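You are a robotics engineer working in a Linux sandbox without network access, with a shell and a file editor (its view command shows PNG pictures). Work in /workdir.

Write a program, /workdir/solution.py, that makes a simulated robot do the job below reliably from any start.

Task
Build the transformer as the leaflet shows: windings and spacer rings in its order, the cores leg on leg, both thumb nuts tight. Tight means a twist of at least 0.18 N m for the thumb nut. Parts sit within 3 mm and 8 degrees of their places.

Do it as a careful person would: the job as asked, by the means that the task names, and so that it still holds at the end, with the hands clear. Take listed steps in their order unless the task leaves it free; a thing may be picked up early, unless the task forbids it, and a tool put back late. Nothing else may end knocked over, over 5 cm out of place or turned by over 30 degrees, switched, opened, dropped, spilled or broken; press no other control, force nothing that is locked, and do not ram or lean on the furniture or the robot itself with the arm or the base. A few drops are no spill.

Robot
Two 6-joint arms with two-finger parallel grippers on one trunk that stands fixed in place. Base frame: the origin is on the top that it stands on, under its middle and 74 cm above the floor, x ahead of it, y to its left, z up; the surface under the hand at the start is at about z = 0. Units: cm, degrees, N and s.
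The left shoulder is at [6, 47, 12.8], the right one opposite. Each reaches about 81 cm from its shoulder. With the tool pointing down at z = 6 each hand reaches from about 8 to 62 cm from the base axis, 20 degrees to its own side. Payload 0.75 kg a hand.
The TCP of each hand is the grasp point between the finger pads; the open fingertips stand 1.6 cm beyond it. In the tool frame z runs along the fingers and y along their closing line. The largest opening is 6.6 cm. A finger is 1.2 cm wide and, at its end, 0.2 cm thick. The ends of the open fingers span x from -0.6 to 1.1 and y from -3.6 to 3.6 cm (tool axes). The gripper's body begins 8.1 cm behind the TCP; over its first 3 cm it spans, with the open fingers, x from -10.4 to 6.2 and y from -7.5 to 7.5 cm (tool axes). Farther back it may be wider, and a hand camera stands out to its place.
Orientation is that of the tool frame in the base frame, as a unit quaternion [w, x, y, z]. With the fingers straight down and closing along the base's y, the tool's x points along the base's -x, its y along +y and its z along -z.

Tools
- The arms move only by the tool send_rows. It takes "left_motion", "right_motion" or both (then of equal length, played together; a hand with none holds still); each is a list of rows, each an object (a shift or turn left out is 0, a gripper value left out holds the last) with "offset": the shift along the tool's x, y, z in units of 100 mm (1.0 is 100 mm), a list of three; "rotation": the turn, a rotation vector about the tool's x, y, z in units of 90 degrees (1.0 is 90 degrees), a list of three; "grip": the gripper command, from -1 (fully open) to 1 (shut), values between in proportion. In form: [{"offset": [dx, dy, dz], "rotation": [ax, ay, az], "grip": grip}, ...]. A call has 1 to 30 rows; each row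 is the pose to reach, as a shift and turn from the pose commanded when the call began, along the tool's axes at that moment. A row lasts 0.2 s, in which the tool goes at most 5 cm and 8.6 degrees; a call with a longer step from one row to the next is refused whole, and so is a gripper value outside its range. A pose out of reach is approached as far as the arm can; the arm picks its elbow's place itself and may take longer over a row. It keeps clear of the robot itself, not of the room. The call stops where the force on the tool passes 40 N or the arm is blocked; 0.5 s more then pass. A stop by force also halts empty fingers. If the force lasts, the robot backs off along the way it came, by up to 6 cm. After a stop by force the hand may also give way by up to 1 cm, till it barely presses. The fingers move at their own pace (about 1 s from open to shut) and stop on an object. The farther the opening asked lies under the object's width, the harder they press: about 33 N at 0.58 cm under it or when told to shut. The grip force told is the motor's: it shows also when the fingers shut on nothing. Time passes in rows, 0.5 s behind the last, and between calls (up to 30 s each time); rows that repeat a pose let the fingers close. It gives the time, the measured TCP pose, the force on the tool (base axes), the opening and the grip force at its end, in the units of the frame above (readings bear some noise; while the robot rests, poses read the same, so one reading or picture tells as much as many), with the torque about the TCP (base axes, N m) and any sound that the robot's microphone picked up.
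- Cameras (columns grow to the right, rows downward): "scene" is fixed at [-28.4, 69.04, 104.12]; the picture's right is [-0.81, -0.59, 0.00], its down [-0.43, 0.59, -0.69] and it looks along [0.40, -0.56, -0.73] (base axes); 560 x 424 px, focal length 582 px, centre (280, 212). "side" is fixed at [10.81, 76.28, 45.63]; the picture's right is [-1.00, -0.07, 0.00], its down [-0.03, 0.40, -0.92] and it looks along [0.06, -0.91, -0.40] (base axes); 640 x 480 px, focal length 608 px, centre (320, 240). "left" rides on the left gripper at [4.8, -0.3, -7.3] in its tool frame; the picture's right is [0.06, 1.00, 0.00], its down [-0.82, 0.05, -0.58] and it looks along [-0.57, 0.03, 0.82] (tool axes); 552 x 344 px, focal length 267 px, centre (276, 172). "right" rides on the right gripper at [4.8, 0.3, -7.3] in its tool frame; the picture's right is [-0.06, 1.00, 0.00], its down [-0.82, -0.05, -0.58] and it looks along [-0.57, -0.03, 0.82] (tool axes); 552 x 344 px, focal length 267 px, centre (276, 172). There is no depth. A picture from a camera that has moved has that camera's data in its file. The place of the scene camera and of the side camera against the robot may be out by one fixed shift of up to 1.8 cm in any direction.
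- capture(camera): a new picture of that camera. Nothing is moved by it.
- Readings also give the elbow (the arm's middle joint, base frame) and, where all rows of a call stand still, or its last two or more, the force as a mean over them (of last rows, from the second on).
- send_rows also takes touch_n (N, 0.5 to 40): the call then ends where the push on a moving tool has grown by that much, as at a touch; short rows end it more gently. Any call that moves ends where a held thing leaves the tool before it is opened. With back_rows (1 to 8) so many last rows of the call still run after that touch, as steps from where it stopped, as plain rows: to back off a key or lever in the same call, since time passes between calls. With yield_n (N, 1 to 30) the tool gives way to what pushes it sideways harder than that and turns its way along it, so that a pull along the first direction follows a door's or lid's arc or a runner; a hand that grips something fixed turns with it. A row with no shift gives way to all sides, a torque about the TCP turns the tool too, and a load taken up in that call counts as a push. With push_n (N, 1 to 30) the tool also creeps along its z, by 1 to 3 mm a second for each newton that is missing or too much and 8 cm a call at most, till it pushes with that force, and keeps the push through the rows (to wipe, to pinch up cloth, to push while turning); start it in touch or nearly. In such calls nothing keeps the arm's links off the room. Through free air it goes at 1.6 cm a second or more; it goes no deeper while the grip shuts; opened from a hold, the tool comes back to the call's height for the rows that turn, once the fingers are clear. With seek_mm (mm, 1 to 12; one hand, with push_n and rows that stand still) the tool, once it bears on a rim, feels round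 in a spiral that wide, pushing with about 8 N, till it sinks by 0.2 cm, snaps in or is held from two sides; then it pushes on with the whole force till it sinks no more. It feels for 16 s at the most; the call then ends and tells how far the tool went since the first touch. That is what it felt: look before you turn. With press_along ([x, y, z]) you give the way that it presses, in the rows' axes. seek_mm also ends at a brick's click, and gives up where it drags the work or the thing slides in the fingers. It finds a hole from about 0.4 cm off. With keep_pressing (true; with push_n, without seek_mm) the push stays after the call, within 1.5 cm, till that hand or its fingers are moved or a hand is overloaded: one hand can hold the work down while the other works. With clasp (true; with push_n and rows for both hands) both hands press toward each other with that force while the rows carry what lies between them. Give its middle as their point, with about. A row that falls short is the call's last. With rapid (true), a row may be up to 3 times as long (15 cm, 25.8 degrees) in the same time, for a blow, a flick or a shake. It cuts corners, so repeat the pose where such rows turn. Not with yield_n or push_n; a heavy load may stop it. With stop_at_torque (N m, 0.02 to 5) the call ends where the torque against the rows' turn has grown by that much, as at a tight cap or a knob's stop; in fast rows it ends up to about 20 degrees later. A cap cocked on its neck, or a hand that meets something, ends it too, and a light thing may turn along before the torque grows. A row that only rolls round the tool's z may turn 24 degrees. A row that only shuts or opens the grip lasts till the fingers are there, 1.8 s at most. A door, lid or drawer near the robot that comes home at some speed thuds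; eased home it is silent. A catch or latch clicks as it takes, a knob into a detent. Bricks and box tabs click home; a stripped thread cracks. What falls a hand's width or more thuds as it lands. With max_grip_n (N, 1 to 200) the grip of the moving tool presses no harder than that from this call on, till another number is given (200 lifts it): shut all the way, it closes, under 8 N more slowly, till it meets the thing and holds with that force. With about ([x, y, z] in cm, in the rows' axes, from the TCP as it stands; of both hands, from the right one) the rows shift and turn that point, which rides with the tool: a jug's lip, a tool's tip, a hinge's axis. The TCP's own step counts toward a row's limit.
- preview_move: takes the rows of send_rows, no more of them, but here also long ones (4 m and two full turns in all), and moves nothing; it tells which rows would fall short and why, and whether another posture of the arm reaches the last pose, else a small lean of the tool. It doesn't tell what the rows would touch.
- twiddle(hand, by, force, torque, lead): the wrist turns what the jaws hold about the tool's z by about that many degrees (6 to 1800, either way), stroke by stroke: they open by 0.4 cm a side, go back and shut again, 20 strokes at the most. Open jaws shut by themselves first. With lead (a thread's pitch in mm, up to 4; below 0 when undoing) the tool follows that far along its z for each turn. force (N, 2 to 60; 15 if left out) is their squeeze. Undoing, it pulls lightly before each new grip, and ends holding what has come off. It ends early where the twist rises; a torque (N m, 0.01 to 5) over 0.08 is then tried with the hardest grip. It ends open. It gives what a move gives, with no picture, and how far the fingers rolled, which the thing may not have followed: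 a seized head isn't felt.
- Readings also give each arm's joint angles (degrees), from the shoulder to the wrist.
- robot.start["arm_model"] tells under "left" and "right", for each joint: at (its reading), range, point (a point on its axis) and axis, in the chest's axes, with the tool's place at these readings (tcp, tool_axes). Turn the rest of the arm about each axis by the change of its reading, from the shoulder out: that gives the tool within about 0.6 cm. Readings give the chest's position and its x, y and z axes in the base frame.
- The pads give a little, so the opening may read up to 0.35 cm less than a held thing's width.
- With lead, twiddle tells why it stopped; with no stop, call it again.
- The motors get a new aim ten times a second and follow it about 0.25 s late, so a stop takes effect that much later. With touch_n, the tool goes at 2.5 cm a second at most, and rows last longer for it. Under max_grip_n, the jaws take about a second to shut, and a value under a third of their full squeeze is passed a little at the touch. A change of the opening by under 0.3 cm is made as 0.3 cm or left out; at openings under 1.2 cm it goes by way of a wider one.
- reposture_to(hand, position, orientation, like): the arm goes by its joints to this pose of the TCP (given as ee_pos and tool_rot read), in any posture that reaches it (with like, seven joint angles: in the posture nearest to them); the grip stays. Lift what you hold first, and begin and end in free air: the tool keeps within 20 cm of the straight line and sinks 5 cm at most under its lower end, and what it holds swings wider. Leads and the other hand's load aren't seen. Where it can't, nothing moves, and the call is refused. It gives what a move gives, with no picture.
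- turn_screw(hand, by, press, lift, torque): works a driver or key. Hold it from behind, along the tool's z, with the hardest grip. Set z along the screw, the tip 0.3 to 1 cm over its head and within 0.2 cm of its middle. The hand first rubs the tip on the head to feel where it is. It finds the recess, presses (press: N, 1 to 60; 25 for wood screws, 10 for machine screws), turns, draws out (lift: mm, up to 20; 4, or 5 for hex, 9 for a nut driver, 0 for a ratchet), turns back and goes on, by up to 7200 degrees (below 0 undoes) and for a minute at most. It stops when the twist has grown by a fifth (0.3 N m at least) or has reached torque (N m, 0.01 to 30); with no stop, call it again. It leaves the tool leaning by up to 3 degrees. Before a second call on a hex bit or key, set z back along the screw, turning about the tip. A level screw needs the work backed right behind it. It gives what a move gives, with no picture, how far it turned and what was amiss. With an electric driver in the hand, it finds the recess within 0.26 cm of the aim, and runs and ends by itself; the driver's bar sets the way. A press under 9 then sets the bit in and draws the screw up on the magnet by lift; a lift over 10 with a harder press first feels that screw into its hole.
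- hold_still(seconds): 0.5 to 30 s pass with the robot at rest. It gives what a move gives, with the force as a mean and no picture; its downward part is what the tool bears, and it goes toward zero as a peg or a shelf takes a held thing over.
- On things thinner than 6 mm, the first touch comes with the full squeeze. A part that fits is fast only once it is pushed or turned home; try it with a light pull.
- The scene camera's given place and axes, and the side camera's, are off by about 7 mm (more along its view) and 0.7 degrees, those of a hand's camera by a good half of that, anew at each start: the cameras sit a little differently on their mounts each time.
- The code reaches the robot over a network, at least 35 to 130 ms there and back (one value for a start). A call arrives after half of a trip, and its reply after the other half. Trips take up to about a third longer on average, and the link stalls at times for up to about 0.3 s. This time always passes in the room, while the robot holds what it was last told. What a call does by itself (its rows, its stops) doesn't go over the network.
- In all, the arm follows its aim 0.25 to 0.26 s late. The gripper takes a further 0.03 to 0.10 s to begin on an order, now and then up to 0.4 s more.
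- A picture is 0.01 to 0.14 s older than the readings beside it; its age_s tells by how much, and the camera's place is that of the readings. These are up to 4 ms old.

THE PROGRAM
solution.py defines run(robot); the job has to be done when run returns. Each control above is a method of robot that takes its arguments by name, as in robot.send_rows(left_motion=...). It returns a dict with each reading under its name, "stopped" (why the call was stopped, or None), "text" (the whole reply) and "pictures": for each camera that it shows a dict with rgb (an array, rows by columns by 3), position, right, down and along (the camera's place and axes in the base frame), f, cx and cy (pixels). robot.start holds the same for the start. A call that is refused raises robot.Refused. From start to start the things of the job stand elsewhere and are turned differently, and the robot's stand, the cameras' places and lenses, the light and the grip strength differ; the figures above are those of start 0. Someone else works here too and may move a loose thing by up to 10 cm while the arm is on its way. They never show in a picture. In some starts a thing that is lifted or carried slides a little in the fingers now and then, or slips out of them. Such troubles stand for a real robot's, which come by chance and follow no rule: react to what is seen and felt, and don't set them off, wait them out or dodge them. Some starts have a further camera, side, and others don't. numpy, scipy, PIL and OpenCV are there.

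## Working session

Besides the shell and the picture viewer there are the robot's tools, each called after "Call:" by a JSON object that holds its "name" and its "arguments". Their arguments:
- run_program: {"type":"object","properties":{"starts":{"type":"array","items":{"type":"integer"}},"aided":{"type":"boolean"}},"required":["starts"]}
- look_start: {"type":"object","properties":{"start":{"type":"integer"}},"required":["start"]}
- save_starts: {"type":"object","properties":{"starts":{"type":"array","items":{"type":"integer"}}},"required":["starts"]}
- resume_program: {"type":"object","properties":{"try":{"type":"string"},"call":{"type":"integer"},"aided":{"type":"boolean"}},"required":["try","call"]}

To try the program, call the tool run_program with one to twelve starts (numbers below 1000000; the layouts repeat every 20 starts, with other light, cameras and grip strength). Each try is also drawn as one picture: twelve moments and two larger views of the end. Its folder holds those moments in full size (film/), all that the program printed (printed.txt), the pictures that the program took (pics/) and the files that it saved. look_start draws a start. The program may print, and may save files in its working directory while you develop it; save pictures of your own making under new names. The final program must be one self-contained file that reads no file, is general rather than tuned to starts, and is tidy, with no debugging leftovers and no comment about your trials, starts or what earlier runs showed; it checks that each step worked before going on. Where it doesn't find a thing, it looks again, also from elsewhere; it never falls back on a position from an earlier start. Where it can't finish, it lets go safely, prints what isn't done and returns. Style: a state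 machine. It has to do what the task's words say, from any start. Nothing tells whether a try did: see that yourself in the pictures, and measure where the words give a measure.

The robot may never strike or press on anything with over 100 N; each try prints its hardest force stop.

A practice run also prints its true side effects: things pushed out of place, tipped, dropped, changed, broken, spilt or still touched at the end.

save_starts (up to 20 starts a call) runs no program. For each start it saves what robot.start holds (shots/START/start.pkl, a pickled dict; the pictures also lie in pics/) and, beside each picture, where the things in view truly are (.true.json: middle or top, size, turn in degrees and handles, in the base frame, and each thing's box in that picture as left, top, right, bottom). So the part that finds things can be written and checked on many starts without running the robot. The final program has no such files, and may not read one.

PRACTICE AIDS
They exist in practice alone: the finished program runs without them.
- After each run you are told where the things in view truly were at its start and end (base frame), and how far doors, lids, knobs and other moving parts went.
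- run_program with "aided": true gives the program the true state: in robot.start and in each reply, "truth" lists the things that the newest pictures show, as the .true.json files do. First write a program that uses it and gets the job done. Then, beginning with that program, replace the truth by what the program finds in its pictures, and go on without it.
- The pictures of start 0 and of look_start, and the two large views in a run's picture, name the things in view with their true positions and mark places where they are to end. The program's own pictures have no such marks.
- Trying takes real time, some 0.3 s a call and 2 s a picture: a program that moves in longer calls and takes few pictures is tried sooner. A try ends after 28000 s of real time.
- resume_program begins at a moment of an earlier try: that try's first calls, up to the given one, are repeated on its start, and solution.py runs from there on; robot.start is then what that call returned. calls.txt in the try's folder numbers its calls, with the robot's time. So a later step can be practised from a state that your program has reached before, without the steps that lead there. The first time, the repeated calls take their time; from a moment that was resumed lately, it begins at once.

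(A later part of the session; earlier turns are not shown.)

```bash
cd /workdir && ls && wc -l src/*.py solution.py
```

```text
build.py
dev
pics
runs
shots
solution.py
src
src_bak3
start0
   106 src/a_geom.py
   283 src/b_arm.py
   194 src/c_shapes.py
   229 src/d_eye.py
    58 src/e_calib.py
   142 src/f_find.py
   140 src/g_bench.py
   225 src/h_plan.py
   600 src/i_job.py
    72 src/z_dev.py
  2047 solution.py
  4096 total
```

```bash
cd /workdir && cat src/i_job.py
```

```text
# ---------------------------------------------------------------- the job

GRIP_FORCE, HARDEST = 24, 200
SURVEY = ((30, 52), (28, 44), (26, 36), (24, 28), (22, 20), (21, 12), (20, 4))
LANES = ((15, -24), (22, -16), (8, -30))
ALL_ROUND = ((-130, 8, 0), (-65, -4, 0), (0, 16, 0), (65, -4, 0), (130, 8, 0))
SWEEP = ((0, 4, 0), (0, 8, -9), (0, 0, 9))
LEEWAY = 4.0
TIGHT, AMPLE, ROLL_FRICTION = 0.18, 0.27, 0.03


class Job:
    """The state machine. Each state does one step, checks it and returns the state that comes next.

    A state that finds its step undone raises Trouble; recover then takes over.
    """

    def __init__(self, robot):
        self.arms = [Arm(robot, 'left'), Arm(robot, 'right')]
        self.calibration = Calibration(self.arms)
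        self.views, self.things, self.built, self.slack = [], [], [], []
        self.bench = self.base = self.seen_base = self.thing = self.plan = self.held = None
        self.base_lost = self.released = self.snug = False
        self.overviews = self.troubles = self.tries = 0
        self.leeway, self.gap = LEEWAY, 0.0

    # ------------------------------------------------------------ what all states share

    @property
    def arm(self):
        return self.plan.arm

    @property
    def shape(self):
        return LEAFLET_ORDER[len(self.built)]

    @property
    def foot(self):
        return self.held[:3, 3]

    @property
    def holding(self):
        return self.held is not None and self.arm.width > HOLDS[self.thing.shape].width - 0.6

    @property
    def seat(self):
        """Where the next part belongs, in the base's frame: around the part that guides it."""
        seat = seats()[len(self.built)]
        if 0 < len(self.built) < LEAFLET_ORDER.index(BAR):
            guide = self.built[min(1, len(self.built) - 1)][1]
            seat = pose(self.built[0][1][:3, :3], (*guide[:2, 3], seat[2, 3]))
        return seat

    def map_without(self, thing):
        self.bench.raise_map(self.base, [t for t in self.things if t is not thing], [a.chain.shoulder for a in self.arms])

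    def travel(self, arm, goal):
        """Takes a hand to goal by a clear way, after the other one has made room."""
        for other in self.arms:
            if other is not arm and apart(other.tool, parking(other)) > 3:
                other.move(*way(self.bench, other, parking(other), hand_points(6.6)), step=3.5)
        points = hand_points(round(arm.width))
        if self.held is not None:
            points = np.vstack([points, apply(self.held, body_points(self.thing.shape))])
        near = apart(arm.tool, goal) < 2 and min(arm.tool[2, 3], goal[2, 3]) > 12
        corners = [goal] if near else way(self.bench, arm, goal, points)
        arm.move(*[T for corner in corners for T in (corner, corner)], step=3.5)

    def rise(self, z=12.5):
        """Lifts the hand straight out of whatever it stands in."""
        arm = self.arm
        if arm.tool[2, 3] < z - 0.5:
            heights = sorted({min(arm.tool[2, 3] + 2, z), z})
            arm.move(*[leaned(arm, at_height(arm.tool, height)) for height in heights], step=1.2)

    def look(self):
        return self.arm.look().hide_fingers()

    def measure_held(self, view):
        """Finds how the part sits in the fingers; it may have slid, or swung about their closing line."""
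        mount, shape = self.arm.mount, self.thing.shape
        fit = view.fit(shape, inv(mount) @ self.held, info(0.2, 0.05, 0.15, 0.8, 2, 2))
        if fit.support < 0.9:
            starts = [inv(mount) @ pose(p=TIPS) @ pose(rot_y(a * DEG)) @ pose(p=-TIPS) @ self.held
                      for a in (0, -8, 8, -16, 16, -25, 25)]
            fits = [view.fit(shape, T, info(0.3, 0.1, 0.3, 2, 5, 3)) for T in view.slide(shape, starts, 16)[:4]]
            fit = max([fit] + fits, key=lambda f: f.support - 0.05 * (f is not fit))
        say(' held %.2f %.0f' % (fit.support, fit.amount), untwist(inv(self.held) @ mount @ fit.pose) / [1, 1, 1, DEG, DEG, DEG])  #DEV
        note('held', view, [(shape, fit.pose)])  #DEV
        if fit.support < 0.55:
            raise Trouble('the %s does not sit in the fingers' % shape.name)
        self.held = mount @ fit.pose
        swing = lean(grasp(shape, self.plan.pitch) @ self.held)
        if swing > (5 if shape is NUT else 14) * DEG:
            raise Trouble('the %s hangs askew in the fingers' % shape.name)

    def sight_base(self, view, guesses, reach, more=()):
        body = Assembly([(BASE, np.eye(4)), *self.built, *more])
        others = [] if self.held is None else [(self.thing.shape, inv(view.arm.mount) @ self.held)]
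        sighting = sight_assembly(view, body, guesses, reach, others)
        say(' base %.2f %.0f' % (sighting.fit.support, sighting.fit.amount), untwist(inv(self.base) @ seen_at(sighting)) / [1, 1, 1, DEG, DEG, DEG])  #DEV
        note('base', view, [(body, sighting.fit.pose, others)])  #DEV
        return sighting

    def measure_base(self, view, reach, more=()):
        """Finds the base's pose as this arm sees it."""
        sighting = self.sight_base(view, [shifted(self.base, UP * z) for z in (0, -0.3, 0.3)], reach, more)
        if sighting.score < 0.64:
            self.base_lost = True
            raise Trouble('the base is not where it was')
        self.seen_base = seen_at(sighting)
        self.base = levelled(self.seen_base)

    # ------------------------------------------------------------ looking round

    def overview(self):
        """Each hand in turn takes pictures along a lane high over the bench."""
        for arm in self.arms:
            arm.move(at_height(arm.tool, max(arm.tool[2, 3], 20)), parking(arm), step=4)
        found = []
        for arm, y in zip(self.arms, LANES[self.overviews % len(LANES)]):
            if arm.width < 6.3:
                arm.grip(6.6)
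            views = []
            for x, target in SURVEY:
                arm.move(facing(np.array([x, y, 36.0]), (target, y, 0)), step=4)
                views.append(arm.look())
            arm.move(parking(arm), step=4)
            if arm.bench_colour is None:
                arm.finger_mount = find_mount(views)
                arm.bench_colour = bench_colour([view.hide_fingers() for view in views])
            found += [view.hide_fingers() for view in views]
        self.overviews += 1
        return found

    def survey(self):
        self.views += self.overview()
        found = find_base(self.views)
        if not found:
            raise Trouble('the base is not to be seen')
        self.calibration = Calibration(self.arms)
        self.calibration.new_mark(levelled(seen_at(found[0])))
        for sighting in found:
            self.book_base(sighting)
        return self.calibrate

    def book_base(self, sighting):
        self.calibration.add(sighting, 0)
        self.calibration.solve(3, 1e4)
        self.base = self.calibration.marks[0]

    def calibrate(self):
        """Each hand looks at the base from all round, which gives away the arm's errors."""
        for arm in sorted(self.arms, key=lambda a: flat(a.chain.shoulder - self.base[:3, 3])):
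            self.bench = Bench(self.views)
            self.map_without(None)
            for goal in outlooks(self.bench, arm, self.base[:3, 3] + UP, ALL_ROUND):
                self.travel(arm, goal)
                found = find_base([arm.look().hide_fingers()])
                say('look', arm.side, goal[:3, 3], [round(s.score, 2) for s in found])  #DEV
                for sighting in found[:1]:
                    self.book_base(sighting)
        self.calibration.solve(4)
        return self.stock

    def stock(self):
        self.bench = Bench(self.views)
        for group in take_stock(self.views, LEAFLET_ORDER, [self.base], self.bench):
            thing = Thing(group[0])
            mark = self.calibration.new_mark(thing.place)
            for sighting in group:
                if sighting.score > 0.75:
                    self.calibration.add(sighting, mark)
            self.things.append(thing)
        self.calibration.solve(4)
        self.base = self.calibration.marks[0]
        for thing, place in zip(self.things, self.calibration.marks[1:]):
            thing.place = pose(thing.place[:3, :3], place[:3, 3])
        self.bench = Bench(self.views)
        self.bench.account_for(self.base, self.things)
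        say('errors', [a.errors / np.r_[[DEG] * 10, 1, DEG, DEG] for a in self.arms], 'base', self.base[:2, 3], yaw_of(self.base) / DEG)  #DEV
        say([(t.shape.name, t.place[:3, 3].round(1).tolist()) for t in self.things])  #DEV
        return self.choose

    # ------------------------------------------------------------ picking

    def best_plan(self, thing, seat):
        self.map_without(thing)
        plans = direct_plans(self.bench, self.arms, thing, seat)[:1]
        if not plans or plans[0].cost > 3:
            plans.append(relay_plan(self.bench, self.arms, thing, seat))
        return min(plans, key=lambda plan: plan.cost)

    def pair_nuts(self, nuts):
        """Of two nuts, the one for the first stud, such that both come to their studs most easily."""
        costs = np.zeros((2, 2))
        for (i, nut), (j, seat) in itertools.product(enumerate(nuts), enumerate(seats()[-2:])):
            self.map_without(nut)
            costs[i, j] = min([6] + [plan.cost for plan in direct_plans(self.bench, self.arms, nut, self.base @ seat)])
        return nuts[:1] if costs[0, 0] + costs[1, 1] <= costs[1, 0] + costs[0, 1] else nuts[1:]

    def choose(self):
        """Decides which thing comes next, which hand takes it and how."""
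        if len(self.built) == len(LEAFLET_ORDER):
            return self.finish
        if self.base_lost:
            return self.seek_base
        if not self.built and self.leeway > 1 and not reach_studs(self.arms, self.base, 30):
            return self.slide_base
        things = [thing for thing in self.things if thing.shape is self.shape]
        if not things:
            self.thing = None
            return self.search_all
        if self.shape is NUT and len(things) == 2 and not self.troubles:
            things = self.pair_nuts(things)
        plan, self.thing = min([(self.best_plan(thing, self.base @ self.seat), thing) for thing in things],
                               key=lambda option: option[0].cost)
        if plan.cost == math.inf:
            self.things.remove(self.thing)
            raise Trouble('no hand can get at the %s' % self.shape.name)
        self.plan, self.released, self.tries = plan, False, 0
        say('PLAN', self.shape.name, plan.arm.side, 'cost %.1f pitch %.0f' % (plan.cost, plan.pitch / DEG), plan.landing[:3, 3])  #DEV
        return self.approach

    def slide_base(self):
        """Draws the base a little nearer, so that an upright hand can work on both its studs."""
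        self.map_without(None)
        plan, leeway, self.leeway = slide_plan(self.bench, self.arms, self.base, self.leeway), self.leeway, 0
        if plan.cost == math.inf:
            return self.choose
        self.plan, arm, before = plan, plan.arm, self.base
        hold = pose(rot_z(plan.turn), UP * PLATE_TOP) @ grasp(POCKET, plan.pitch)
        self.travel(arm, leaned(arm, shifted(self.base @ hold, UP * (CARRY - PLATE_TOP))))
        self.measure_base(self.look(), 25)
        goal = self.seen_base @ hold
        arm.move(shifted(goal, UP * 6), shifted(goal, UP * 0.5), step=1.0, grip=grip_for(opening_for(POCKET)))
        arm.settle(goal, TIPS, side=0.1, height=0.08, tilt=1.0, yaw=1.0, tries=6)
        arm.grip(0, GRIP_FORCE)
        start = arm.tool
        if abs(arm.width - HOLDS[POCKET].width) < 0.4:
            arm.move(shifted(start, (plan.landing[:3, 3] - before[:3, 3]) * (1, 1, 0)), step=0.4, learn=False)
        self.base = levelled(arm.tool @ inv(start) @ self.base)
        say(' slid', arm.width, self.base[:3, 3] - before[:3, 3])  #DEV
        arm.grip(opening_for(POCKET))
        self.rise()
        self.measure_base(self.look(), 25)
        self.leeway = leeway - apart(self.base, before) - 0.5
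        self.bench.account_for(self.base, [])
        return self.choose

    def grasp_pose(self):
        thing, plan = self.thing, self.plan
        return thing.place @ pose(rot_z(plan.turn)) @ grasp(thing.shape, plan.pitch, thing.on_rest)

    def approach(self):
        """Goes to the part and takes a close look at where and how it lies."""
        thing, shape = self.thing, self.thing.shape
        self.map_without(None)
        self.travel(self.arm, backed(self.grasp_pose(), LOOK_BACK))
        if self.arm.width < 6.3:
            self.arm.grip(6.6)
        view = self.look()
        guesses = [(shape, thing.place)]
        if shape in (RED, SPACER):
            guesses.append((shape, along_sight(view, thing.place, REST_TOP - thing.place[2, 3])))
        if shape in CORES:
            guesses.append((CORES[shape is LOWER_CORE], thing.place))
        sightings = [sight_part(view, guess, place, 8 if shape is BAR else 25, 1.5) for guess, place in guesses]
        sighting = max(sightings, key=lambda s: s.score + 0.1 * (s is sightings[0]))
        say(' close', [round(s.score, 2) for s in sightings], untwist(inv(thing.place) @ seen_at(sighting)) / [1, 1, 1, DEG, DEG, DEG])  #DEV
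        note('close', view, [(sighting.shape, sighting.fit.pose)])  #DEV
        if sighting.score < 0.45:
            raise Trouble('the %s is not where it was' % shape.name)
        if sighting is not sightings[0]:
            for other in self.things:
                if other.shape is sighting.shape and shape in CORES:
                    other.shape = shape
            thing.update(sighting)
            self.troubles += 1
            return self.choose
        seen = along_sight(view, seen_at(sighting), thing.place[2, 3])
        turn = 0.0 if shape.is_round else wrap(yaw_of(seen) - yaw_of(thing.place), math.pi)
        thing.place = pose(rot_z(turn) @ thing.place[:3, :3], seen[:3, 3])
        return self.pick

    def pick(self):
        arm, thing, goal = self.arm, self.thing, self.grasp_pose()
        arm.move(backed(goal, 4), backed(goal, 0.4), step=1.0, grip=grip_for(opening_for(thing.shape)))
        arm.settle(goal, TIPS, side=0.08, height=0.08, tilt=1.0, yaw=0.8, tries=6)
        arm.grip(0, GRIP_FORCE)
        say(' pick', arm.miss(goal, TIPS)[:3], 'width', arm.width, 'force', arm.reply[arm.side + '_finger_force'], arm.push)  #DEV
        if not -0.5 < arm.width - HOLDS[thing.shape].width < 0.15:
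            raise Trouble('the fingers missed the %s' % thing.shape.name)
        self.held = inv(arm.tool) @ thing.place @ pose(rot_z(self.plan.turn))
        self.held[1, 3] = 0.0
        self.map_without(thing)
        arm.move(leaned(arm, shifted(arm.tool, UP * 4)), step=1.0)
        self.measure_held(self.look())
        return self.carry if self.plan.landing[2, 3] > 0 else self.put_down

    def put_down(self):
        """Sets the part down where the plan says, to be taken anew."""
        arm, thing, landing = self.arm, self.thing, self.plan.landing
< truncated lines 306-314 >
...g[2, 3]))
        thing.on_rest, self.held = on_rest, None
        arm.grip(opening_for(thing.shape))
        arm.move(leaned(arm, backed(arm.tool, LOOK_BACK)), step=1.5)
        return self.choose

    # ------------------------------------------------------------ placing

    def tool_over(self, z):
        """The tool pose that holds the part upright over its seat, with its foot at height z."""
        seat = self.seen_base @ at_height(self.seat, z)
        turn = yaw_of(inv(seat) @ self.plan.landing)
        turn = turn if self.shape.is_round else turn - wrap(turn, math.pi)
        return seat @ pose(rot_z(turn)) @ inv(pose(DOWN, self.foot) if self.shape is NUT else self.held)

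    def measure_both(self):
        """The held part against the mouth of its way in, from one picture."""
        view = self.look()
        self.measure_held(view)
        self.measure_base(view, 8)
        off = inv(self.seen_base @ at_height(self.seat, HOLDS[self.shape].entry)) @ self.arm.tool @ self.held
        say(' both', off[:3, 3], '%.1f' % (lean(off) / DEG))  #DEV
        return off

    def carry(self):
        arm, self.seen_base = self.arm, self.base
        self.travel(arm, leaned(arm, self.tool_over(CARRY)))
        view = self.look()
        self.measure_held(view)
        self.measure_base(view, 25)
        heights = [z for z in (CARRY - 0.8, HOLDS[self.shape].entry + 1.8) if z < CARRY - 0.5]
        arm.move(*[leaned(arm, self.tool_over(z)) for z in sorted(heights, reverse=True)], step=1.2)
        return self.aim

    def aim(self):
        """Hovers over the way in and lines the part up, so that a swing of the shoulder will take it in."""
        arm, entry = self.arm, HOLDS[self.shape].entry
        q, level = arm.joints_for(self.tool_over(entry)), apply(self.tool_over(entry), self.foot)[2]
        if not arm.play([arm.swung(q, self.foot, level + rise) for rise in (1.5, 1.5, 1.1, 0.8, 0.6)]):
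            raise Trouble('the %s met something over the base' % self.shape.name)
        self.measure_both()
        around = 2.4 * self.tries
        goal = shifted(self.tool_over(entry), 0.035 * math.sqrt(self.tries) * np.array([math.cos(around), math.sin(around), 0]))
        ok = arm.settle(goal, self.foot, side=0.035, height=0.1, tilt=1.0, yaw=0.4 if self.shape is BAR else 1.0, tries=10, swing=True)
        say(' settled', ok, arm.miss(goal, self.foot, arm.swung(arm.q, self.foot, level)) / [1, 1, 1, DEG, DEG, DEG], 'hover %.2f' % -arm.miss(goal, self.foot)[2])  #DEV
        return self.enter

    def enter(self):
        """Dips the part a little into its way, and looks whether it went in or met a rim."""
        arm = self.arm
        arm.dip(self.foot, apply(self.tool_over(HOLDS[self.shape].entry), self.foot)[2] - (0.22 if self.shape is NUT else 0.32))
        say(' dipped', arm.push)  #DEV
        off = self.measure_both()
        if self.shape is NUT and off[2, 3] < -0.06 and flat(off[:3, 3]) < 0.13:
            return self.start_nut
        if self.shape is not NUT and off[2, 3] < -0.17 and lean(off) < 5 * DEG:
            return self.lower
        return self.draw_back

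    def draw_back(self):
        self.tries += 1
        if self.tries > 6:
            raise Trouble('the %s does not go in' % self.shape.name)
        self.arm.play([self.arm.swung(self.arm.q, self.foot, HOLDS[self.shape].entry + rise) for rise in (0.4, 0.9, 1.5)], learn=False)
        return self.aim

    def lower(self):
        """Lowers the part till just over its seat, and lets go."""
        arm = self.arm
        goal = self.tool_over(self.seat[2, 3] + 0.1 + max(0.0, HOLDS[self.shape].lowest - tip_height(inv(self.held))))
        if arm.miss(goal, self.foot)[2] < -0.6:
            arm.move(shifted(goal, UP * 0.15), step=0.4, learn=False)
        if -0.7 < arm.miss(goal, self.foot)[2] < -0.15:
            arm.dip(self.foot, apply(goal, self.foot)[2])
        say(' lowered', arm.miss(goal, self.foot) / [1, 1, 1, DEG, DEG, DEG], arm.push)  #DEV
        self.held, self.released = None, True
        arm.grip(opening_for(self.shape))
        return self.check

    def check(self):
        """Looks whether the part sits in its place, and where exactly it and its guide have come to rest."""
        arm, shape = self.arm, self.shape
        self.rise()
        over = self.base @ pose(rot_z(yaw_of(inv(self.base) @ arm.tool) if shape is NUT else yaw_of(inv(self.base) @ self.plan.landing)), self.seat[:3, 3])
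        self.travel(arm, leaned(arm, at_height(over @ hand_pose((1, 0, 0)), max(12.5, self.seat[2, 3] + 6))))
        view = self.look()
        self.measure_base(view, 10, [(shape, self.seat)])
        base, built = inv(view.camera) @ self.seen_base, self.built + [(shape, self.seat)]
        for k in [len(built) - 1] + [1] * (2 < len(built) <= LEAFLET_ORDER.index(UPPER_CORE)):
            part, at = built[k]
            others = [(BASE, base)] + [(other, base @ T) for j, (other, T) in enumerate(built) if j != k]
            fit = view.fit(part, base @ at, info(0.1, 0.1, 0.1, 1, 1, 2), others, reaches=(4, 2.5, 2))
            off = inv(base @ at) @ fit.pose
            colour = view.mean('plain' if part in (SPACER, BAR) else part.colour, grown(view.covered(part, fit.pose, others), -1))
            say(' check', part.name, '%.2f %.0f col %.2f' % (fit.support, fit.amount, colour), untwist(off) / [1, 1, 1, DEG, DEG, DEG])  #DEV
            if part is shape and (fit.support < 0.62 or colour < 0.4 or abs(off[2, 3]) > 0.27 or lean(off) > 4 * DEG):
                raise Trouble('the %s is not in its place' % shape.name)
            fit = view.fit(part, base @ at, info(0.1, 0.1, 0.01, 0.1, 0.1, 2), others, reaches=(3.5, 2.5, 2))
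            built[k] = (part, levelled(inv(base) @ fit.pose, at[2, 3]))
        self.built, self.troubles, self.released = built, 0, False
        self.things.remove(self.thing)
        return self.choose

    # ------------------------------------------------------------ the thumb nuts

    def free_roll(self, sense):
        """How far the wrist can roll, clockwise for a sense of 1, before its range ends or the hand nears something."""
        arm, points, by = self.arm, hand_points(4)[hand_points(4)[:, 2] < -2], 0.0
        allowed = min(1.0, self.bench.risk(apply(arm.tool, points)))
        while (sense * -arm.chain.sign * arm.q[5] + by + 5 * DEG < 165 * DEG
               and self.bench.risk(apply(arm.tool @ pose(rot_z(sense * (by + 5 * DEG))), points)) <= allowed):
            by += 5 * DEG
        return sense * by

    def start_nut(self):
        """Gives the nut its first turn in the grip that brought it, and looks whether it stayed on the stud."""
        self.arm.roll(min(self.free_roll(1), 150 * DEG), 8, stop_at_torque=0.15)
        off = self.measure_both()
        if off[2, 3] > -0.06 or flat(off[:3, 3]) > 0.13:
            return self.draw_back
        self.held, self.released, self.snug, self.tries = None, True, False, 0
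        self.gap = HOLDS[NUT].entry + off[2, 3] - self.seat[2, 3]
        return self.regrip

    def regrip(self):
        """Lets go, rolls back, sees how far the nut has yet to go and sets the wrist's axis on the stud."""
        arm = self.arm
        arm.grip(HOLDS[NUT].width + 1.4)
        arm.roll(max(self.free_roll(-1), -60 * DEG) if self.snug else self.free_roll(-1), 22)
        view, expected = self.look(), shifted(self.seat, UP * self.gap)
        self.measure_base(view, 15, [(NUT, expected)])
        base = inv(view.camera) @ self.seen_base
        fit = view.fit(NUT, view.slide(NUT, [base @ expected], 8)[0], info(0.1, 0.1, 0.3, 2, 2, 2))
        off = inv(base @ self.seat) @ fit.pose
        say(' nut %.2f' % fit.support, untwist(off) / [1, 1, 1, DEG, DEG, DEG], apply(inv(self.seen_base @ self.seat) @ arm.tool, (0, 0, TIP_Z)), '%.1f' % (lean(inv(self.seen_base) @ arm.tool) / DEG))  #DEV
        note('nut', view, [(NUT, fit.pose)])  #DEV
        if fit.support < 0.7 or flat(off[:3, 3]) > 0.3:
            raise Trouble('the thumb nut is not on its stud')
        self.gap, self.tries = max(0.0, off[2, 3]), self.tries + 1
        if self.tries > 40:
            raise Trouble('the thumb nut does not run down its stud')
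        goal = self.seen_base @ self.seat @ hand_pose((0, 0, 0.33 + TIP_Z), yaw_of(inv(self.seen_base) @ arm.tool))
        arm.settle(goal, (0, 0, TIP_Z), side=0.08, height=0.12, tilt=1.0, yaw=5, tries=6)
        return self.tighten if self.snug else self.turn

    def turn(self):
        """One stroke, slow near the end of the thread, and stopped where the nut comes home."""
        arm = self.arm
        arm.grip(0, GRIP_FORCE)
        if abs(arm.width - HOLDS[NUT].width) > 0.3:
            raise Trouble('the fingers missed the thumb nut')
        q0 = arm.q[5]  #DEV
        self.snug = not arm.roll(self.free_roll(1), 20 if self.gap > 0.19 else 7, stop_at_torque=0.13) or arm.twist > 0.12
        say(' turned %.0f' % (abs(arm.q[5] - q0) / DEG), self.snug, '%.2f' % arm.twist, arm.width)  #DEV
        return self.regrip

    def tighten(self):
        """Creeps on with the hardest grip till the twist is ample or the fingers begin to slip."""
        arm, twists = self.arm, [0.0, 0.0]
        arm.grip(0, HARDEST)
        while min(twists[-2:]) < AMPLE and sum(t > TIGHT for t in twists) < 7 and len(twists) < 24:
            arm.roll((1.5 if twists[-1] > 0.1 else 3) * DEG, 2)
            twists.append(arm.twist)
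        reached = float(np.mean(sorted(twists)[-3:])) - ROLL_FRICTION
        say(' tight %.2f' % reached, np.array(twists[2:]), arm.reply[arm.side + '_finger_force'], arm.width)  #DEV
        if reached < TIGHT + 0.02 and self.tries < 30:
            self.snug, self.tries = reached > 0.1, self.tries + 5
            return self.regrip
        if reached < TIGHT:
            self.slack.append(reached)
        arm.grip(opening_for(NUT))
        return self.check

    # ------------------------------------------------------------ when a step fails

    def recover(self):
        """Gets the hand clear. A part still in the fingers goes back to where it came from."""
        if not self.things and not self.built:
            return self.survey
        if self.plan is None:
            return self.choose
        arm, thing = self.arm, self.thing
        if self.holding:
            if apart(arm.tool, self.base) < 9:
                self.rise(arm.tool[2, 3] + CARRY - (arm.tool @ self.held)[2, 3])
            self.plan = self.plan._replace(landing=thing.place @ pose(rot_z(self.plan.turn)))
            return self.put_down
        if self.held is not None:
            self.released = apart(arm.tool, self.base @ self.seat) < 3
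            thing.place, thing.on_rest, self.held = levelled(arm.tool), False, None
            arm.grip(opening_for(thing.shape))
            if self.released:
                return self.check
        arm.grip(max(arm.width, opening_for(self.shape)))
        self.rise()
        if self.base_lost:
            return self.seek_base
        return self.search if thing in self.things else self.choose

    def sweep(self, target):
        """Pictures of a place and its surroundings, from the arm that is nearer."""
        arm = min(self.arms, key=lambda a: flat(a.chain.shoulder - target))
        for goal in outlooks(self.bench, arm, target, SWEEP):
            self.travel(arm, goal)
            if arm.width < 6.3:
                arm.grip(6.6)
            yield arm.look().hide_fingers()

    def seek_base(self):
        for views in (self.sweep(self.base[:3, 3]), None):
            for view in views or self.overview():
                guesses = [guess for _, guess in base_guesses(view)[:2]]
                guesses += [self.base @ pose(rot_z(turn * DEG)) for turn in range(-75, 91, 15)]
                sighting = self.sight_base(view, guesses, 100, [(self.shape, self.seat)] * self.released)
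                if sighting.score > 0.8 and sighting.fit.amount > 120:
                    seen = view.camera @ alike(BASE, sighting.fit, inv(view.camera) @ self.base).pose
                    self.base, self.base_lost = levelled(seen), False
                    self.bench.account_for(self.base, [])
                    self.map_without(None)
                    return self.check if self.released else self.choose
        raise Trouble('the base is not to be found')

    def take_up(self, views):
        """Books the next part where these pictures show it; tells whether they do."""
        others = [thing for thing in self.things if thing is not self.thing]
        found = take_stock(views, [self.shape], [self.base] + [thing.place for thing in others], self.bench)
        if found:
            self.things, self.released = others + [Thing(found[0][0])], False
            self.bench.account_for(self.base, self.things)
            say(' found', self.things[-1].place[:3, 3], merit(found[0]))  #DEV
        for view in views: note('search', view, [(self.shape, found[0][0].fit.pose)] if found and found[0][0].view is view else [])  #DEV
        return bool(found)

    def search(self):
        target = (self.base if self.released else self.thing.place)[:3, 3]
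        return self.choose if self.take_up(list(self.sweep(target))) else self.search_all

    def search_all(self):
        if not self.take_up(self.overview()):
            self.troubles += 2
            raise Trouble('the %s is not to be found' % self.shape.name)
        return self.choose

    # ------------------------------------------------------------ the end

    def finish(self):
        """Lets go of whatever is held, takes the hands clear and tells what is not done."""
        if self.plan is not None:
            self.held = None
            self.arm.grip(max(self.arm.width, 4.8))
            self.rise()
        for arm in self.arms:
            arm.move(leaned(arm, at_height(arm.tool, max(arm.tool[2, 3], 16))), parking(arm))
        return None

    def report(self):
        missing = [shape.name for shape in LEAFLET_ORDER[len(self.built):]]
        if missing:
            print('Not in place:', ', '.join(missing))
        for twist_reached in self.slack:
            print('Not tight: a thumb nut took only %.2f N m' % twist_reached)
        if not missing and not self.slack:
            print('The transformer is built.')


PATIENCE = 8


def run(robot):
    job = Job(robot)  #FINAL
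    state = job.survey  #FINAL
    job, state = resumed(robot, None, None)  #DEV
    while state:
        snapshot(job, state)  #DEV
        try:
            state = state()
        except (Trouble, robot.Refused) as trouble:
            say('TROUBLE', trouble)  #DEV
            job.troubles += 1
            if state == job.finish:
                break
            if job.troubles > PATIENCE + 2 or job.troubles > PATIENCE and not job.holding:
                print('Giving up:', trouble)
                state = job.finish
            else:
                state = job.recover
    job.report()
```

```bash
cd /workdir && cat src/b_arm.py src/z_dev.py
```

```text
# ---------------------------------------------------------------- the arms

JOINTS = [0, 1, 3, 4, 5, 6]
UPPER, OFFSET, FORE, HAND = 30.0, 5.955, 30.0, 19.98
TIP_X, TIP_Z = 0.35, 1.65
TIPS = np.array([TIP_X, 0, TIP_Z])
SUBSETS = [np.array(s) for s in itertools.product((False, True), repeat=6)][1:]


class Chain:
    """Nominal kinematics of one arm."""

    def __init__(self, model, chest):
        self.sign = -np.sign(model['axis'][0][2])
        self.shoulder = np.array(model['point'][1]) + np.round(chest, 1)
        limits = np.array(model['range'])[JOINTS] * DEG
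        self.low, self.high = limits[:, 0], limits[:, 1]
        wrist = [OFFSET, 0, UPPER + FORE]
        self.points = self.shoulder + np.array(
            [[0, 0, 0], [0, 0, 0], [OFFSET, 0, UPPER], wrist, wrist, wrist])
        self.axes = np.array([[0, 0, -self.sign], [0, 1, 0], [0, 1, 0],
                              [0, 0, -self.sign], [0, 1, 0], [0, 0, -self.sign]], float)

    def links(self, q):
        R, t, points, axes = np.eye(3), np.zeros(3), [], []
        for point, axis, angle in zip(self.points, self.axes, q):
            points.append(R @ point + t)
            axes.append(R @ axis)
            turn = rot(axis * angle)
            t = t + R @ (point - turn @ point)
            R = R @ turn
        return pose(R, points[5] + HAND * R[:, 2]), np.array(points), np.array(axes)

    def forward(self, q):
        return self.links(q)[0]

    def jacobian(self, q, point):
        _, points, axes = self.links(q)
        return np.vstack([np.cross(axes, point - points).T, axes.T])

    def weights(self, q):
        """Rough gravity torque on each joint, N m."""
        T, points, axes = self.links(q)
        masses = [(points[1] + points[2]) / 2, (points[2] + points[4]) / 2, points[4] + 9 * T[:3, 2]]
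        torque = np.zeros(6)
        for joint, first in ((1, 0), (2, 1), (3, 2), (4, 2)):
            arm = sum(m - points[joint] for m in masses[first:])
            torque[joint] = 0.09 * (arm[0] * axes[joint, 1] - arm[1] * axes[joint, 0])
        return torque

    def inverse(self, T):
        wrist = T[:3, 3] - HAND * T[:3, 2] - self.shoulder
        azimuth, radius = math.atan2(wrist[1], wrist[0]), flat(wrist)
        upper, bend = math.hypot(OFFSET, UPPER), math.atan2(OFFSET, UPPER)
        cosine = (wrist @ wrist - upper ** 2 - FORE ** 2) / (2 * upper * FORE)
        elbow = math.acos(max(-1.0, min(1.0, cosine)))
        lift = (math.atan2(radius, wrist[2]) - bend
                - math.atan2(FORE * math.sin(elbow), upper + FORE * math.cos(elbow)))
        M = (rot_z(azimuth) @ rot_y(lift + elbow + bend)).T @ T[:3, :3]
        return np.array([-self.sign * azimuth, lift, elbow + bend,
                         -self.sign * math.atan2(M[1, 2], M[0, 2]),
                         math.acos(max(-1.0, min(1.0, M[2, 2]))),
                         -self.sign * math.atan2(M[2, 1], -M[2, 0])])

    def allows(self, q, elbow=30 * DEG, margin=8 * DEG):
        swung_out = (UPPER * math.sin(q[1]) + OFFSET * math.cos(q[1])) * -math.sin(q[0])
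        return bool((q > self.low + margin).all() and (q < self.high - margin).all() and swung_out < 2
                    and elbow < q[2] < 160 * DEG and q[4] > 15 * DEG and abs(q[3]) < 80 * DEG)


def grip_for(opening):
    return float(np.clip(1 - opening / 3.3, -1, 1))


class Arm:
    """One arm. Poses are true tool poses: the readings corrected by the calibration.

    A joint only follows once its command leads it by enough to beat its friction.
    That lead has a middle and a half width, which grow with the joint's load. What
    they differ from their usual values is learnt from every move.
    """

    LEAD = np.array([[0, 0.14], [0.6, 0.44], [0, 0.38], [0, 0.12], [0, 0.17], [0, 0.16]]) * DEG
    LEAD_PER_LOAD = np.array([[0, 0], [-0.16, 0.075], [0, 0], [0, 0], [-0.5, 0], [0, 0]]) * DEG
    LEAD_DOUBT = np.array([[0.2, 0.04], [0.33, 0.15], [0.3, 0.1], [0.3, 0.04], [0.2, 0.05], [0.3, 0.04]]) * DEG
    SCATTER = np.array([0.06, 0.15, 0.18, 0.1, 0.17, 0.13]) * DEG
    WIGGLE = np.array([0, 0, 0, 0, 0, 2]) * DEG

    def __init__(self, robot, side):
        self.robot, self.side = robot, side
        self.chain = Chain(robot.start['arm_model'][side], robot.start['chest position'])
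        self.errors = np.zeros(13)
        self.learnt, self.doubt = np.zeros((6, 2)), self.LEAD_DOUBT[:, :, None] ** 2 * np.eye(2)
        self.read(robot.start)
        self.command, self.idle = self.reading.copy(), self.q.copy()
        self.finger_mount = self.bench_colour = None

    def read(self, reply):
        w, x, y, z = reply[self.side + '_tool_rot']
        self.reply = reply  #DEV
        self.reading = pose(Rotation.from_quat([x, y, z, w]).as_matrix(), reply[self.side + '_ee_pos'])
        self.q = self.chain.inverse(self.reading)
        self.width = reply[self.side + '_width']
        self.push = reply[self.side + '_force'][2]
        self.twist = -float(self.reading[:3, 2] @ reply[self.side + '_ft_torque'])

    def correction(self, q):
        return self.errors[:6] + np.r_[0, self.errors[6:10], 0] * self.chain.weights(q)

    def true_pose(self, q):
        return self.chain.forward(q + self.correction(q))

    @property
    def tool(self):
        return self.true_pose(self.q)

    @property
    def mount(self):
        """The camera in the tool's frame."""
        return pose(p=TIPS) @ twist(np.r_[0, 0, self.errors[10:], 0]) @ pose(p=-TIPS) @ self.finger_mount

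    def joints_for(self, T):
        q = self.chain.inverse(T)
        return q - self.correction(q)

    def reaches(self, T, **limits):
        return (self.chain.allows(self.chain.inverse(T), **{**limits, 'margin': 0})
                and self.chain.allows(self.joints_for(T), **limits))

    def rows_to(self, targets):
        rows = []
        for T in targets:
            step = untwist(inv(self.command) @ T)
            rows.append({'offset': (step[:3] / 10).tolist(), 'rotation': (step[3:] / (90 * DEG)).tolist()})
        return rows

    def drive(self, targets, grip=None, **options):
        """Sends poses as rows; tells whether they ran to their end."""
        rows = self.rows_to(targets)
        if grip is not None:
            rows[0]['grip'] = grip
        reply = self.robot.send_rows(**{self.side + '_motion': rows}, **options)
        self.read(reply)
        lost = untwist(inv(targets[-1]) @ self.reading)
        cut = bool(reply['stopped']) or 'out of reach' in reply['text']
        astray = np.linalg.norm(lost[:3]) > 5 or np.linalg.norm(lost[3:]) > 10 * DEG
        self.command = targets[-1]
        if cut or astray:
            self.command, self.idle = self.reading.copy(), self.q.copy()
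        log_move(self, reply, cut, astray)  #DEV
        return not (cut or astray)

    def send(self, commands, **options):
        """Plays joint commands, split where a step would be too long for a row."""
        targets, last = [], self.command
        for q in commands:
            T = self.chain.forward(q)
            step = untwist(inv(last) @ T)
            parts = max(1, math.ceil(np.linalg.norm(step[:3]) / 4.8), math.ceil(np.linalg.norm(step[3:]) / (8.3 * DEG)))
            targets += [last @ twist(step * k / parts) for k in range(1, parts + 1)]
            last = T
        return all(self.drive(targets[first:first + 30], **options) for first in range(0, len(targets), 30))

    def leads(self, q):
        return self.LEAD + self.LEAD_PER_LOAD * self.chain.weights(q)[:, None] + self.learnt

    def play(self, path, learn=True, **options):
        """Follows a path of joint angles: moving joints with the lead of their direction, the others idle."""
        before, commands, heading = self.q, [], np.zeros(6)
        reach = np.abs(np.array(path) - self.q).max(0)
        kept = math.exp(-reach[:5].max() / (60 * DEG))
        self.learnt[:, 0] *= kept
        self.doubt *= np.outer((kept, 1), (kept, 1))
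        self.doubt[:, 0, 0] += (1 - kept ** 2) * self.LEAD_DOUBT[:, 0] ** 2
        start = self.q  #DEV
        for q in path:
            heading = np.where((reach > 0.03 * DEG) & (np.abs(q - before) > 1e-5), np.sign(q - before), heading)
            middle, half = self.leads(q).T
            commands.append(np.where(heading == 0, self.idle, q + middle + heading * half))
            before = q
        if not self.send(commands + commands[-1:], **options):
            return False
        log_play(self, start, path, commands[-1], heading, learn)  #DEV
        self.idle = commands[-1] - 0.8 * heading * half
        for j in np.flatnonzero(heading) if learn else ():
            H = np.array([1, heading[j]])
            spread = H @ self.doubt[j] @ H + self.SCATTER[j] ** 2
            surprise = np.clip(path[-1][j] - self.q[j], -2.5 * spread ** 0.5, 2.5 * spread ** 0.5)
            gain = self.doubt[j] @ H / spread
            self.learnt[j] += gain * surprise
            self.doubt[j] += np.diag((self.SCATTER[j] * np.array([0.25, 0.05])) ** 2) - np.outer(gain, H @ self.doubt[j])
        self.learnt[:, 1] = np.clip(self.learnt[:, 1], -2 * self.LEAD_DOUBT[:, 1], 2 * self.LEAD_DOUBT[:, 1])
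        return True

    def line(self, start, goal, step):
        """Joint path along a straight line; the wrist rolls the way that its range allows."""
        first, last = self.joints_for(start), self.joints_for(goal)
        turn = yaw_of(goal) - yaw_of(start)
        rolled = self.chain.sign * ((last[5] - first[5]) - (last[0] - first[0]))
        turn = rolled + wrap(turn - rolled)
        tilt = rotvec((rot_z(turn) @ start[:3, :3]).T @ goal[:3, :3])
        way = goal[:3, 3] - start[:3, 3]
        count = max(1, math.ceil(np.linalg.norm(way) / step),
                    math.ceil((abs(turn) + np.linalg.norm(tilt)) / (7.5 * DEG)))
        return [self.joints_for(pose(rot_z(turn * s) @ start[:3, :3] @ rot(tilt * s), start[:3, 3] + way * s))
                for s in np.arange(1, count + 1) / count]

    def move(self, *goals, step=3.0, **options):
        path = []
        for start, goal in zip((self.tool,) + goals, goals):
            path += self.line(start, goal, step)
        if not self.play(path, **options):
            raise Trouble('the %s arm was stopped on its way' % self.side)

    def miss(self, goal, point, q=None):
        tool = self.true_pose(self.q if q is None else q)
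        return np.r_[apply(goal, point) - apply(tool, point), rotvec(goal[:3, :3] @ tool[:3, :3].T)]

    def swung(self, q, point, z):
        """The joint angles q, with the shoulder alone swung till a point of the tool is at height z."""
        q = q.copy()
        for _ in range(3):
            at = apply(self.true_pose(q), point)
            q[1] += (z - at[2]) / self.chain.jacobian(q, at)[2, 1]
        return q

    def settle(self, goal, point, side, height, tilt, yaw, tries, swing=False):
        """Brings a point of the tool onto its goal, each time with the joints that do it best.

        With swing, the shoulder stays: the others are set so that it alone can go the rest of the way.
        The wrist wiggles as well, since the motors ignore an aim that has hardly changed.
        """
        scale = 1 / np.array([side, side, height, tilt * DEG, tilt * DEG, yaw * DEG])
        moving = np.array([1, not swing, 1, 1, 1, 1])
        for attempt in range(tries + 1):
            q = self.swung(self.q, point, apply(goal, point)[2]) if swing else self.q
            error = self.miss(goal, point, q) * scale
            if max(flat(error), abs(error[2]), flat(error[3:]), abs(error[5])) < 1 + (attempt / tries) ** 2:
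                return True
            if attempt == tries:
                return False
            J = self.chain.jacobian(q + self.correction(q), apply(self.true_pose(q), point)) * scale[:, None]
            best, change = np.inf, np.zeros(6)
            for used in SUBSETS:
                A = J[:, used]
                dq = np.linalg.solve(A.T @ A + 1e-3 * np.eye(used.sum()), A.T @ error)
                cost = np.sum((error - A @ dq) ** 2) + np.sum((A * (moving * self.SCATTER)[used]) ** 2)
                if cost < best and moving[used].any():
                    best, change = cost, np.zeros(6)
                    change[used] = dq * moving[used]
            say('   s', error / scale / [1, 1, 1, DEG, DEG, DEG], change / DEG)  #DEV
            if not self.play([self.q + change + self.WIGGLE, self.q + change]):
                raise Trouble('the %s arm was stopped while settling' % self.side)

    def dip(self, point, z):
        """Lowers a point of the tool to height z with the shoulder alone, unless it meets something first."""
        free, way = self.push, self.swung(self.q, point, z) - self.q
        moving = self.play([self.q + way * share for share in (0.3, 0.55, 0.8, 1)], learn=False)
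        for _ in range(3):
            if not moving or apply(self.tool, point)[2] < z + 0.06 or self.push > free + 4.5:
                return
            say('   dip more', apply(self.tool, point)[2] - z, self.push)  #DEV
            way = self.swung(self.q, point, max(z, apply(self.tool, point)[2] - 0.2)) - self.q
            moving = self.send([self.chain.inverse(self.command) + way] * 2)
            self.idle += way * moving

    def roll(self, by, step, **options):
        """Rolls the wrist alone about the tool's z, in rows of step degrees; tells whether it got there."""
        count, each = math.ceil(abs(by) / (step * DEG)), min(30, 170 // step)
        targets = [self.command @ pose(rot_z(by * (k + 1) / count)) for k in range(count)]
        done = all(self.drive(targets[first:first + each], **options) for first in range(0, count, each))
        self.idle[5] = self.chain.inverse(self.command)[5]
        return done

    def grip(self, opening, force=None):
        """Sets the fingers to an opening in cm; the arm holds still."""
        self.drive([self.command] * 3, grip_for(opening), **({'max_grip_n': force} if force else {}))

    def look(self):
        picture = self.robot.capture(camera=self.side)['pictures'][self.side]
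        if self.finger_mount is None:
            self.finger_mount = inv(self.reading) @ camera_pose(picture)
        return View(picture, self)


import pickle, time, os, glob
np.set_printoptions(precision=2, suppress=True, linewidth=200)
CALLS = [0]
def say(*a):
    with open('log.txt', 'a') as f: print(*a, file=f)
def log_move(arm, reply, cut, astray):
    odd = [l for l in reply['text'].split('\n') if not l.startswith(('left_', 'right_', 'clock', 'chest', 'stopped'))]
    if odd: say('   ?', odd)
    if cut or astray: say('   !', arm.side, 'astray' if astray else '', reply['stopped'], [l for l in reply['text'].split('\n') if 'reach' in l or 'leant' in l])
def log_play(arm, start, path, command, heading, learn):
    with open('plays.pkl', 'ab') as f: pickle.dump((CALLS[0], arm.side, start, np.array(path), command, heading, learn, arm.q, arm.leads(arm.q), arm.width, arm.reply[arm.side + '_force']), f)
def draw(v,items,scale=3,crop=True,gamma=.7):
    im=cv2.resize(((v.rgb[:,:,::-1]/255.)**gamma*255).astype(np.uint8),None,fx=scale,fy=scale,interpolation=cv2.INTER_CUBIC);A=[]
    for k,(sh,T,*o) in enumerate(items):
        E=v.edges(sh,T,o[0] if o else ())
        for p in E.pixels: cv2.circle(im,tuple(np.rint(((p+.5)*scale-.5)*16).astype(int)),int(5*scale),[(0,255,0),(255,0,255),(255,255,0)][k%3],-1,cv2.LINE_AA,4)
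        A.append(E.pixels)
    A=np.vstack(A) if A else []
    if crop and len(A):
        a=np.maximum((A.min(0)-12)*scale,0).astype(int);b=((A.max(0)+12)*scale).astype(int);im=im[a[1]:b[1],a[0]:b[0]]
    return im
class Pk(pickle.Pickler):
    def persistent_id(self, o):
        if isinstance(o, Counted): return 'robot'
        if isinstance(o, (type, Shape)):
            return next((k for k, v in globals().items() if v is o), None)
        if isinstance(o, View) and self.lean:
            for k in ('colours', 'grain'): o.__dict__.pop(k, None)
    lean = True
def dump(o, f):
    with open(f, 'wb') as h: Pk(h).dump(o)
def load(f, robot=None):
    class Un(pickle.Unpickler):
        def persistent_load(self, k): return robot if k == 'robot' else globals()[k]
    return Un(open(f, 'rb')).load()
class Counted:
    def __init__(self, robot): self._r = robot; self.start = robot.start; self.Refused = robot.Refused
    def __getattr__(self, k):
        f = getattr(self._r, k)
        def g(**a):
            CALLS[0] += 1
            r = f(**a)
            if 'truth' in r and k == 'capture': TRUTH[:] = r['truth']
            return r
        return g
TRUTH = []
NOTES = [0]
def note(label, view, items):
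    t0 = time.process_time(); NOTES[0] += 1; os.makedirs('n', exist_ok=True)
    v = copy.copy(view); v.image = None
    dump((v, items, list(TRUTH)), 'n/%03d_%s.pkl' % (NOTES[0], label))
def snapshot(job, state):
    say('[%d] %s' % (CALLS[0], state.__name__))
    os.makedirs('s', exist_ok=True)
    if state.__name__ not in ('calibrate', 'stock', 'choose', 'recover', 'search', 'approach'): return
    if state.__name__ in ('calibrate', 'stock'): dump((job, state.__name__), 's/%d.pkl' % CALLS[0])
    else:
        j = copy.copy(job); j.views = []
        if job.bench is not None:
            j.bench = copy.copy(job.bench); j.bench.heights = j.bench.tight = j.bench.loose = None
        dump((j, state.__name__), 's/%d_%s.pkl' % (CALLS[0], state.__name__))
RESUME = None
def resumed(robot, job, state):
    robot = Counted(robot)
    if RESUME:
        job, name = load(RESUME, robot); CALLS[0] = int(os.path.basename(RESUME).split('_')[0].split('.')[0])
        if job.bench is not None: job.map_without(job.thing if job.held is not None else None)
        return job, getattr(job, name)
    job = Job(robot)
    return job, job.survey
```

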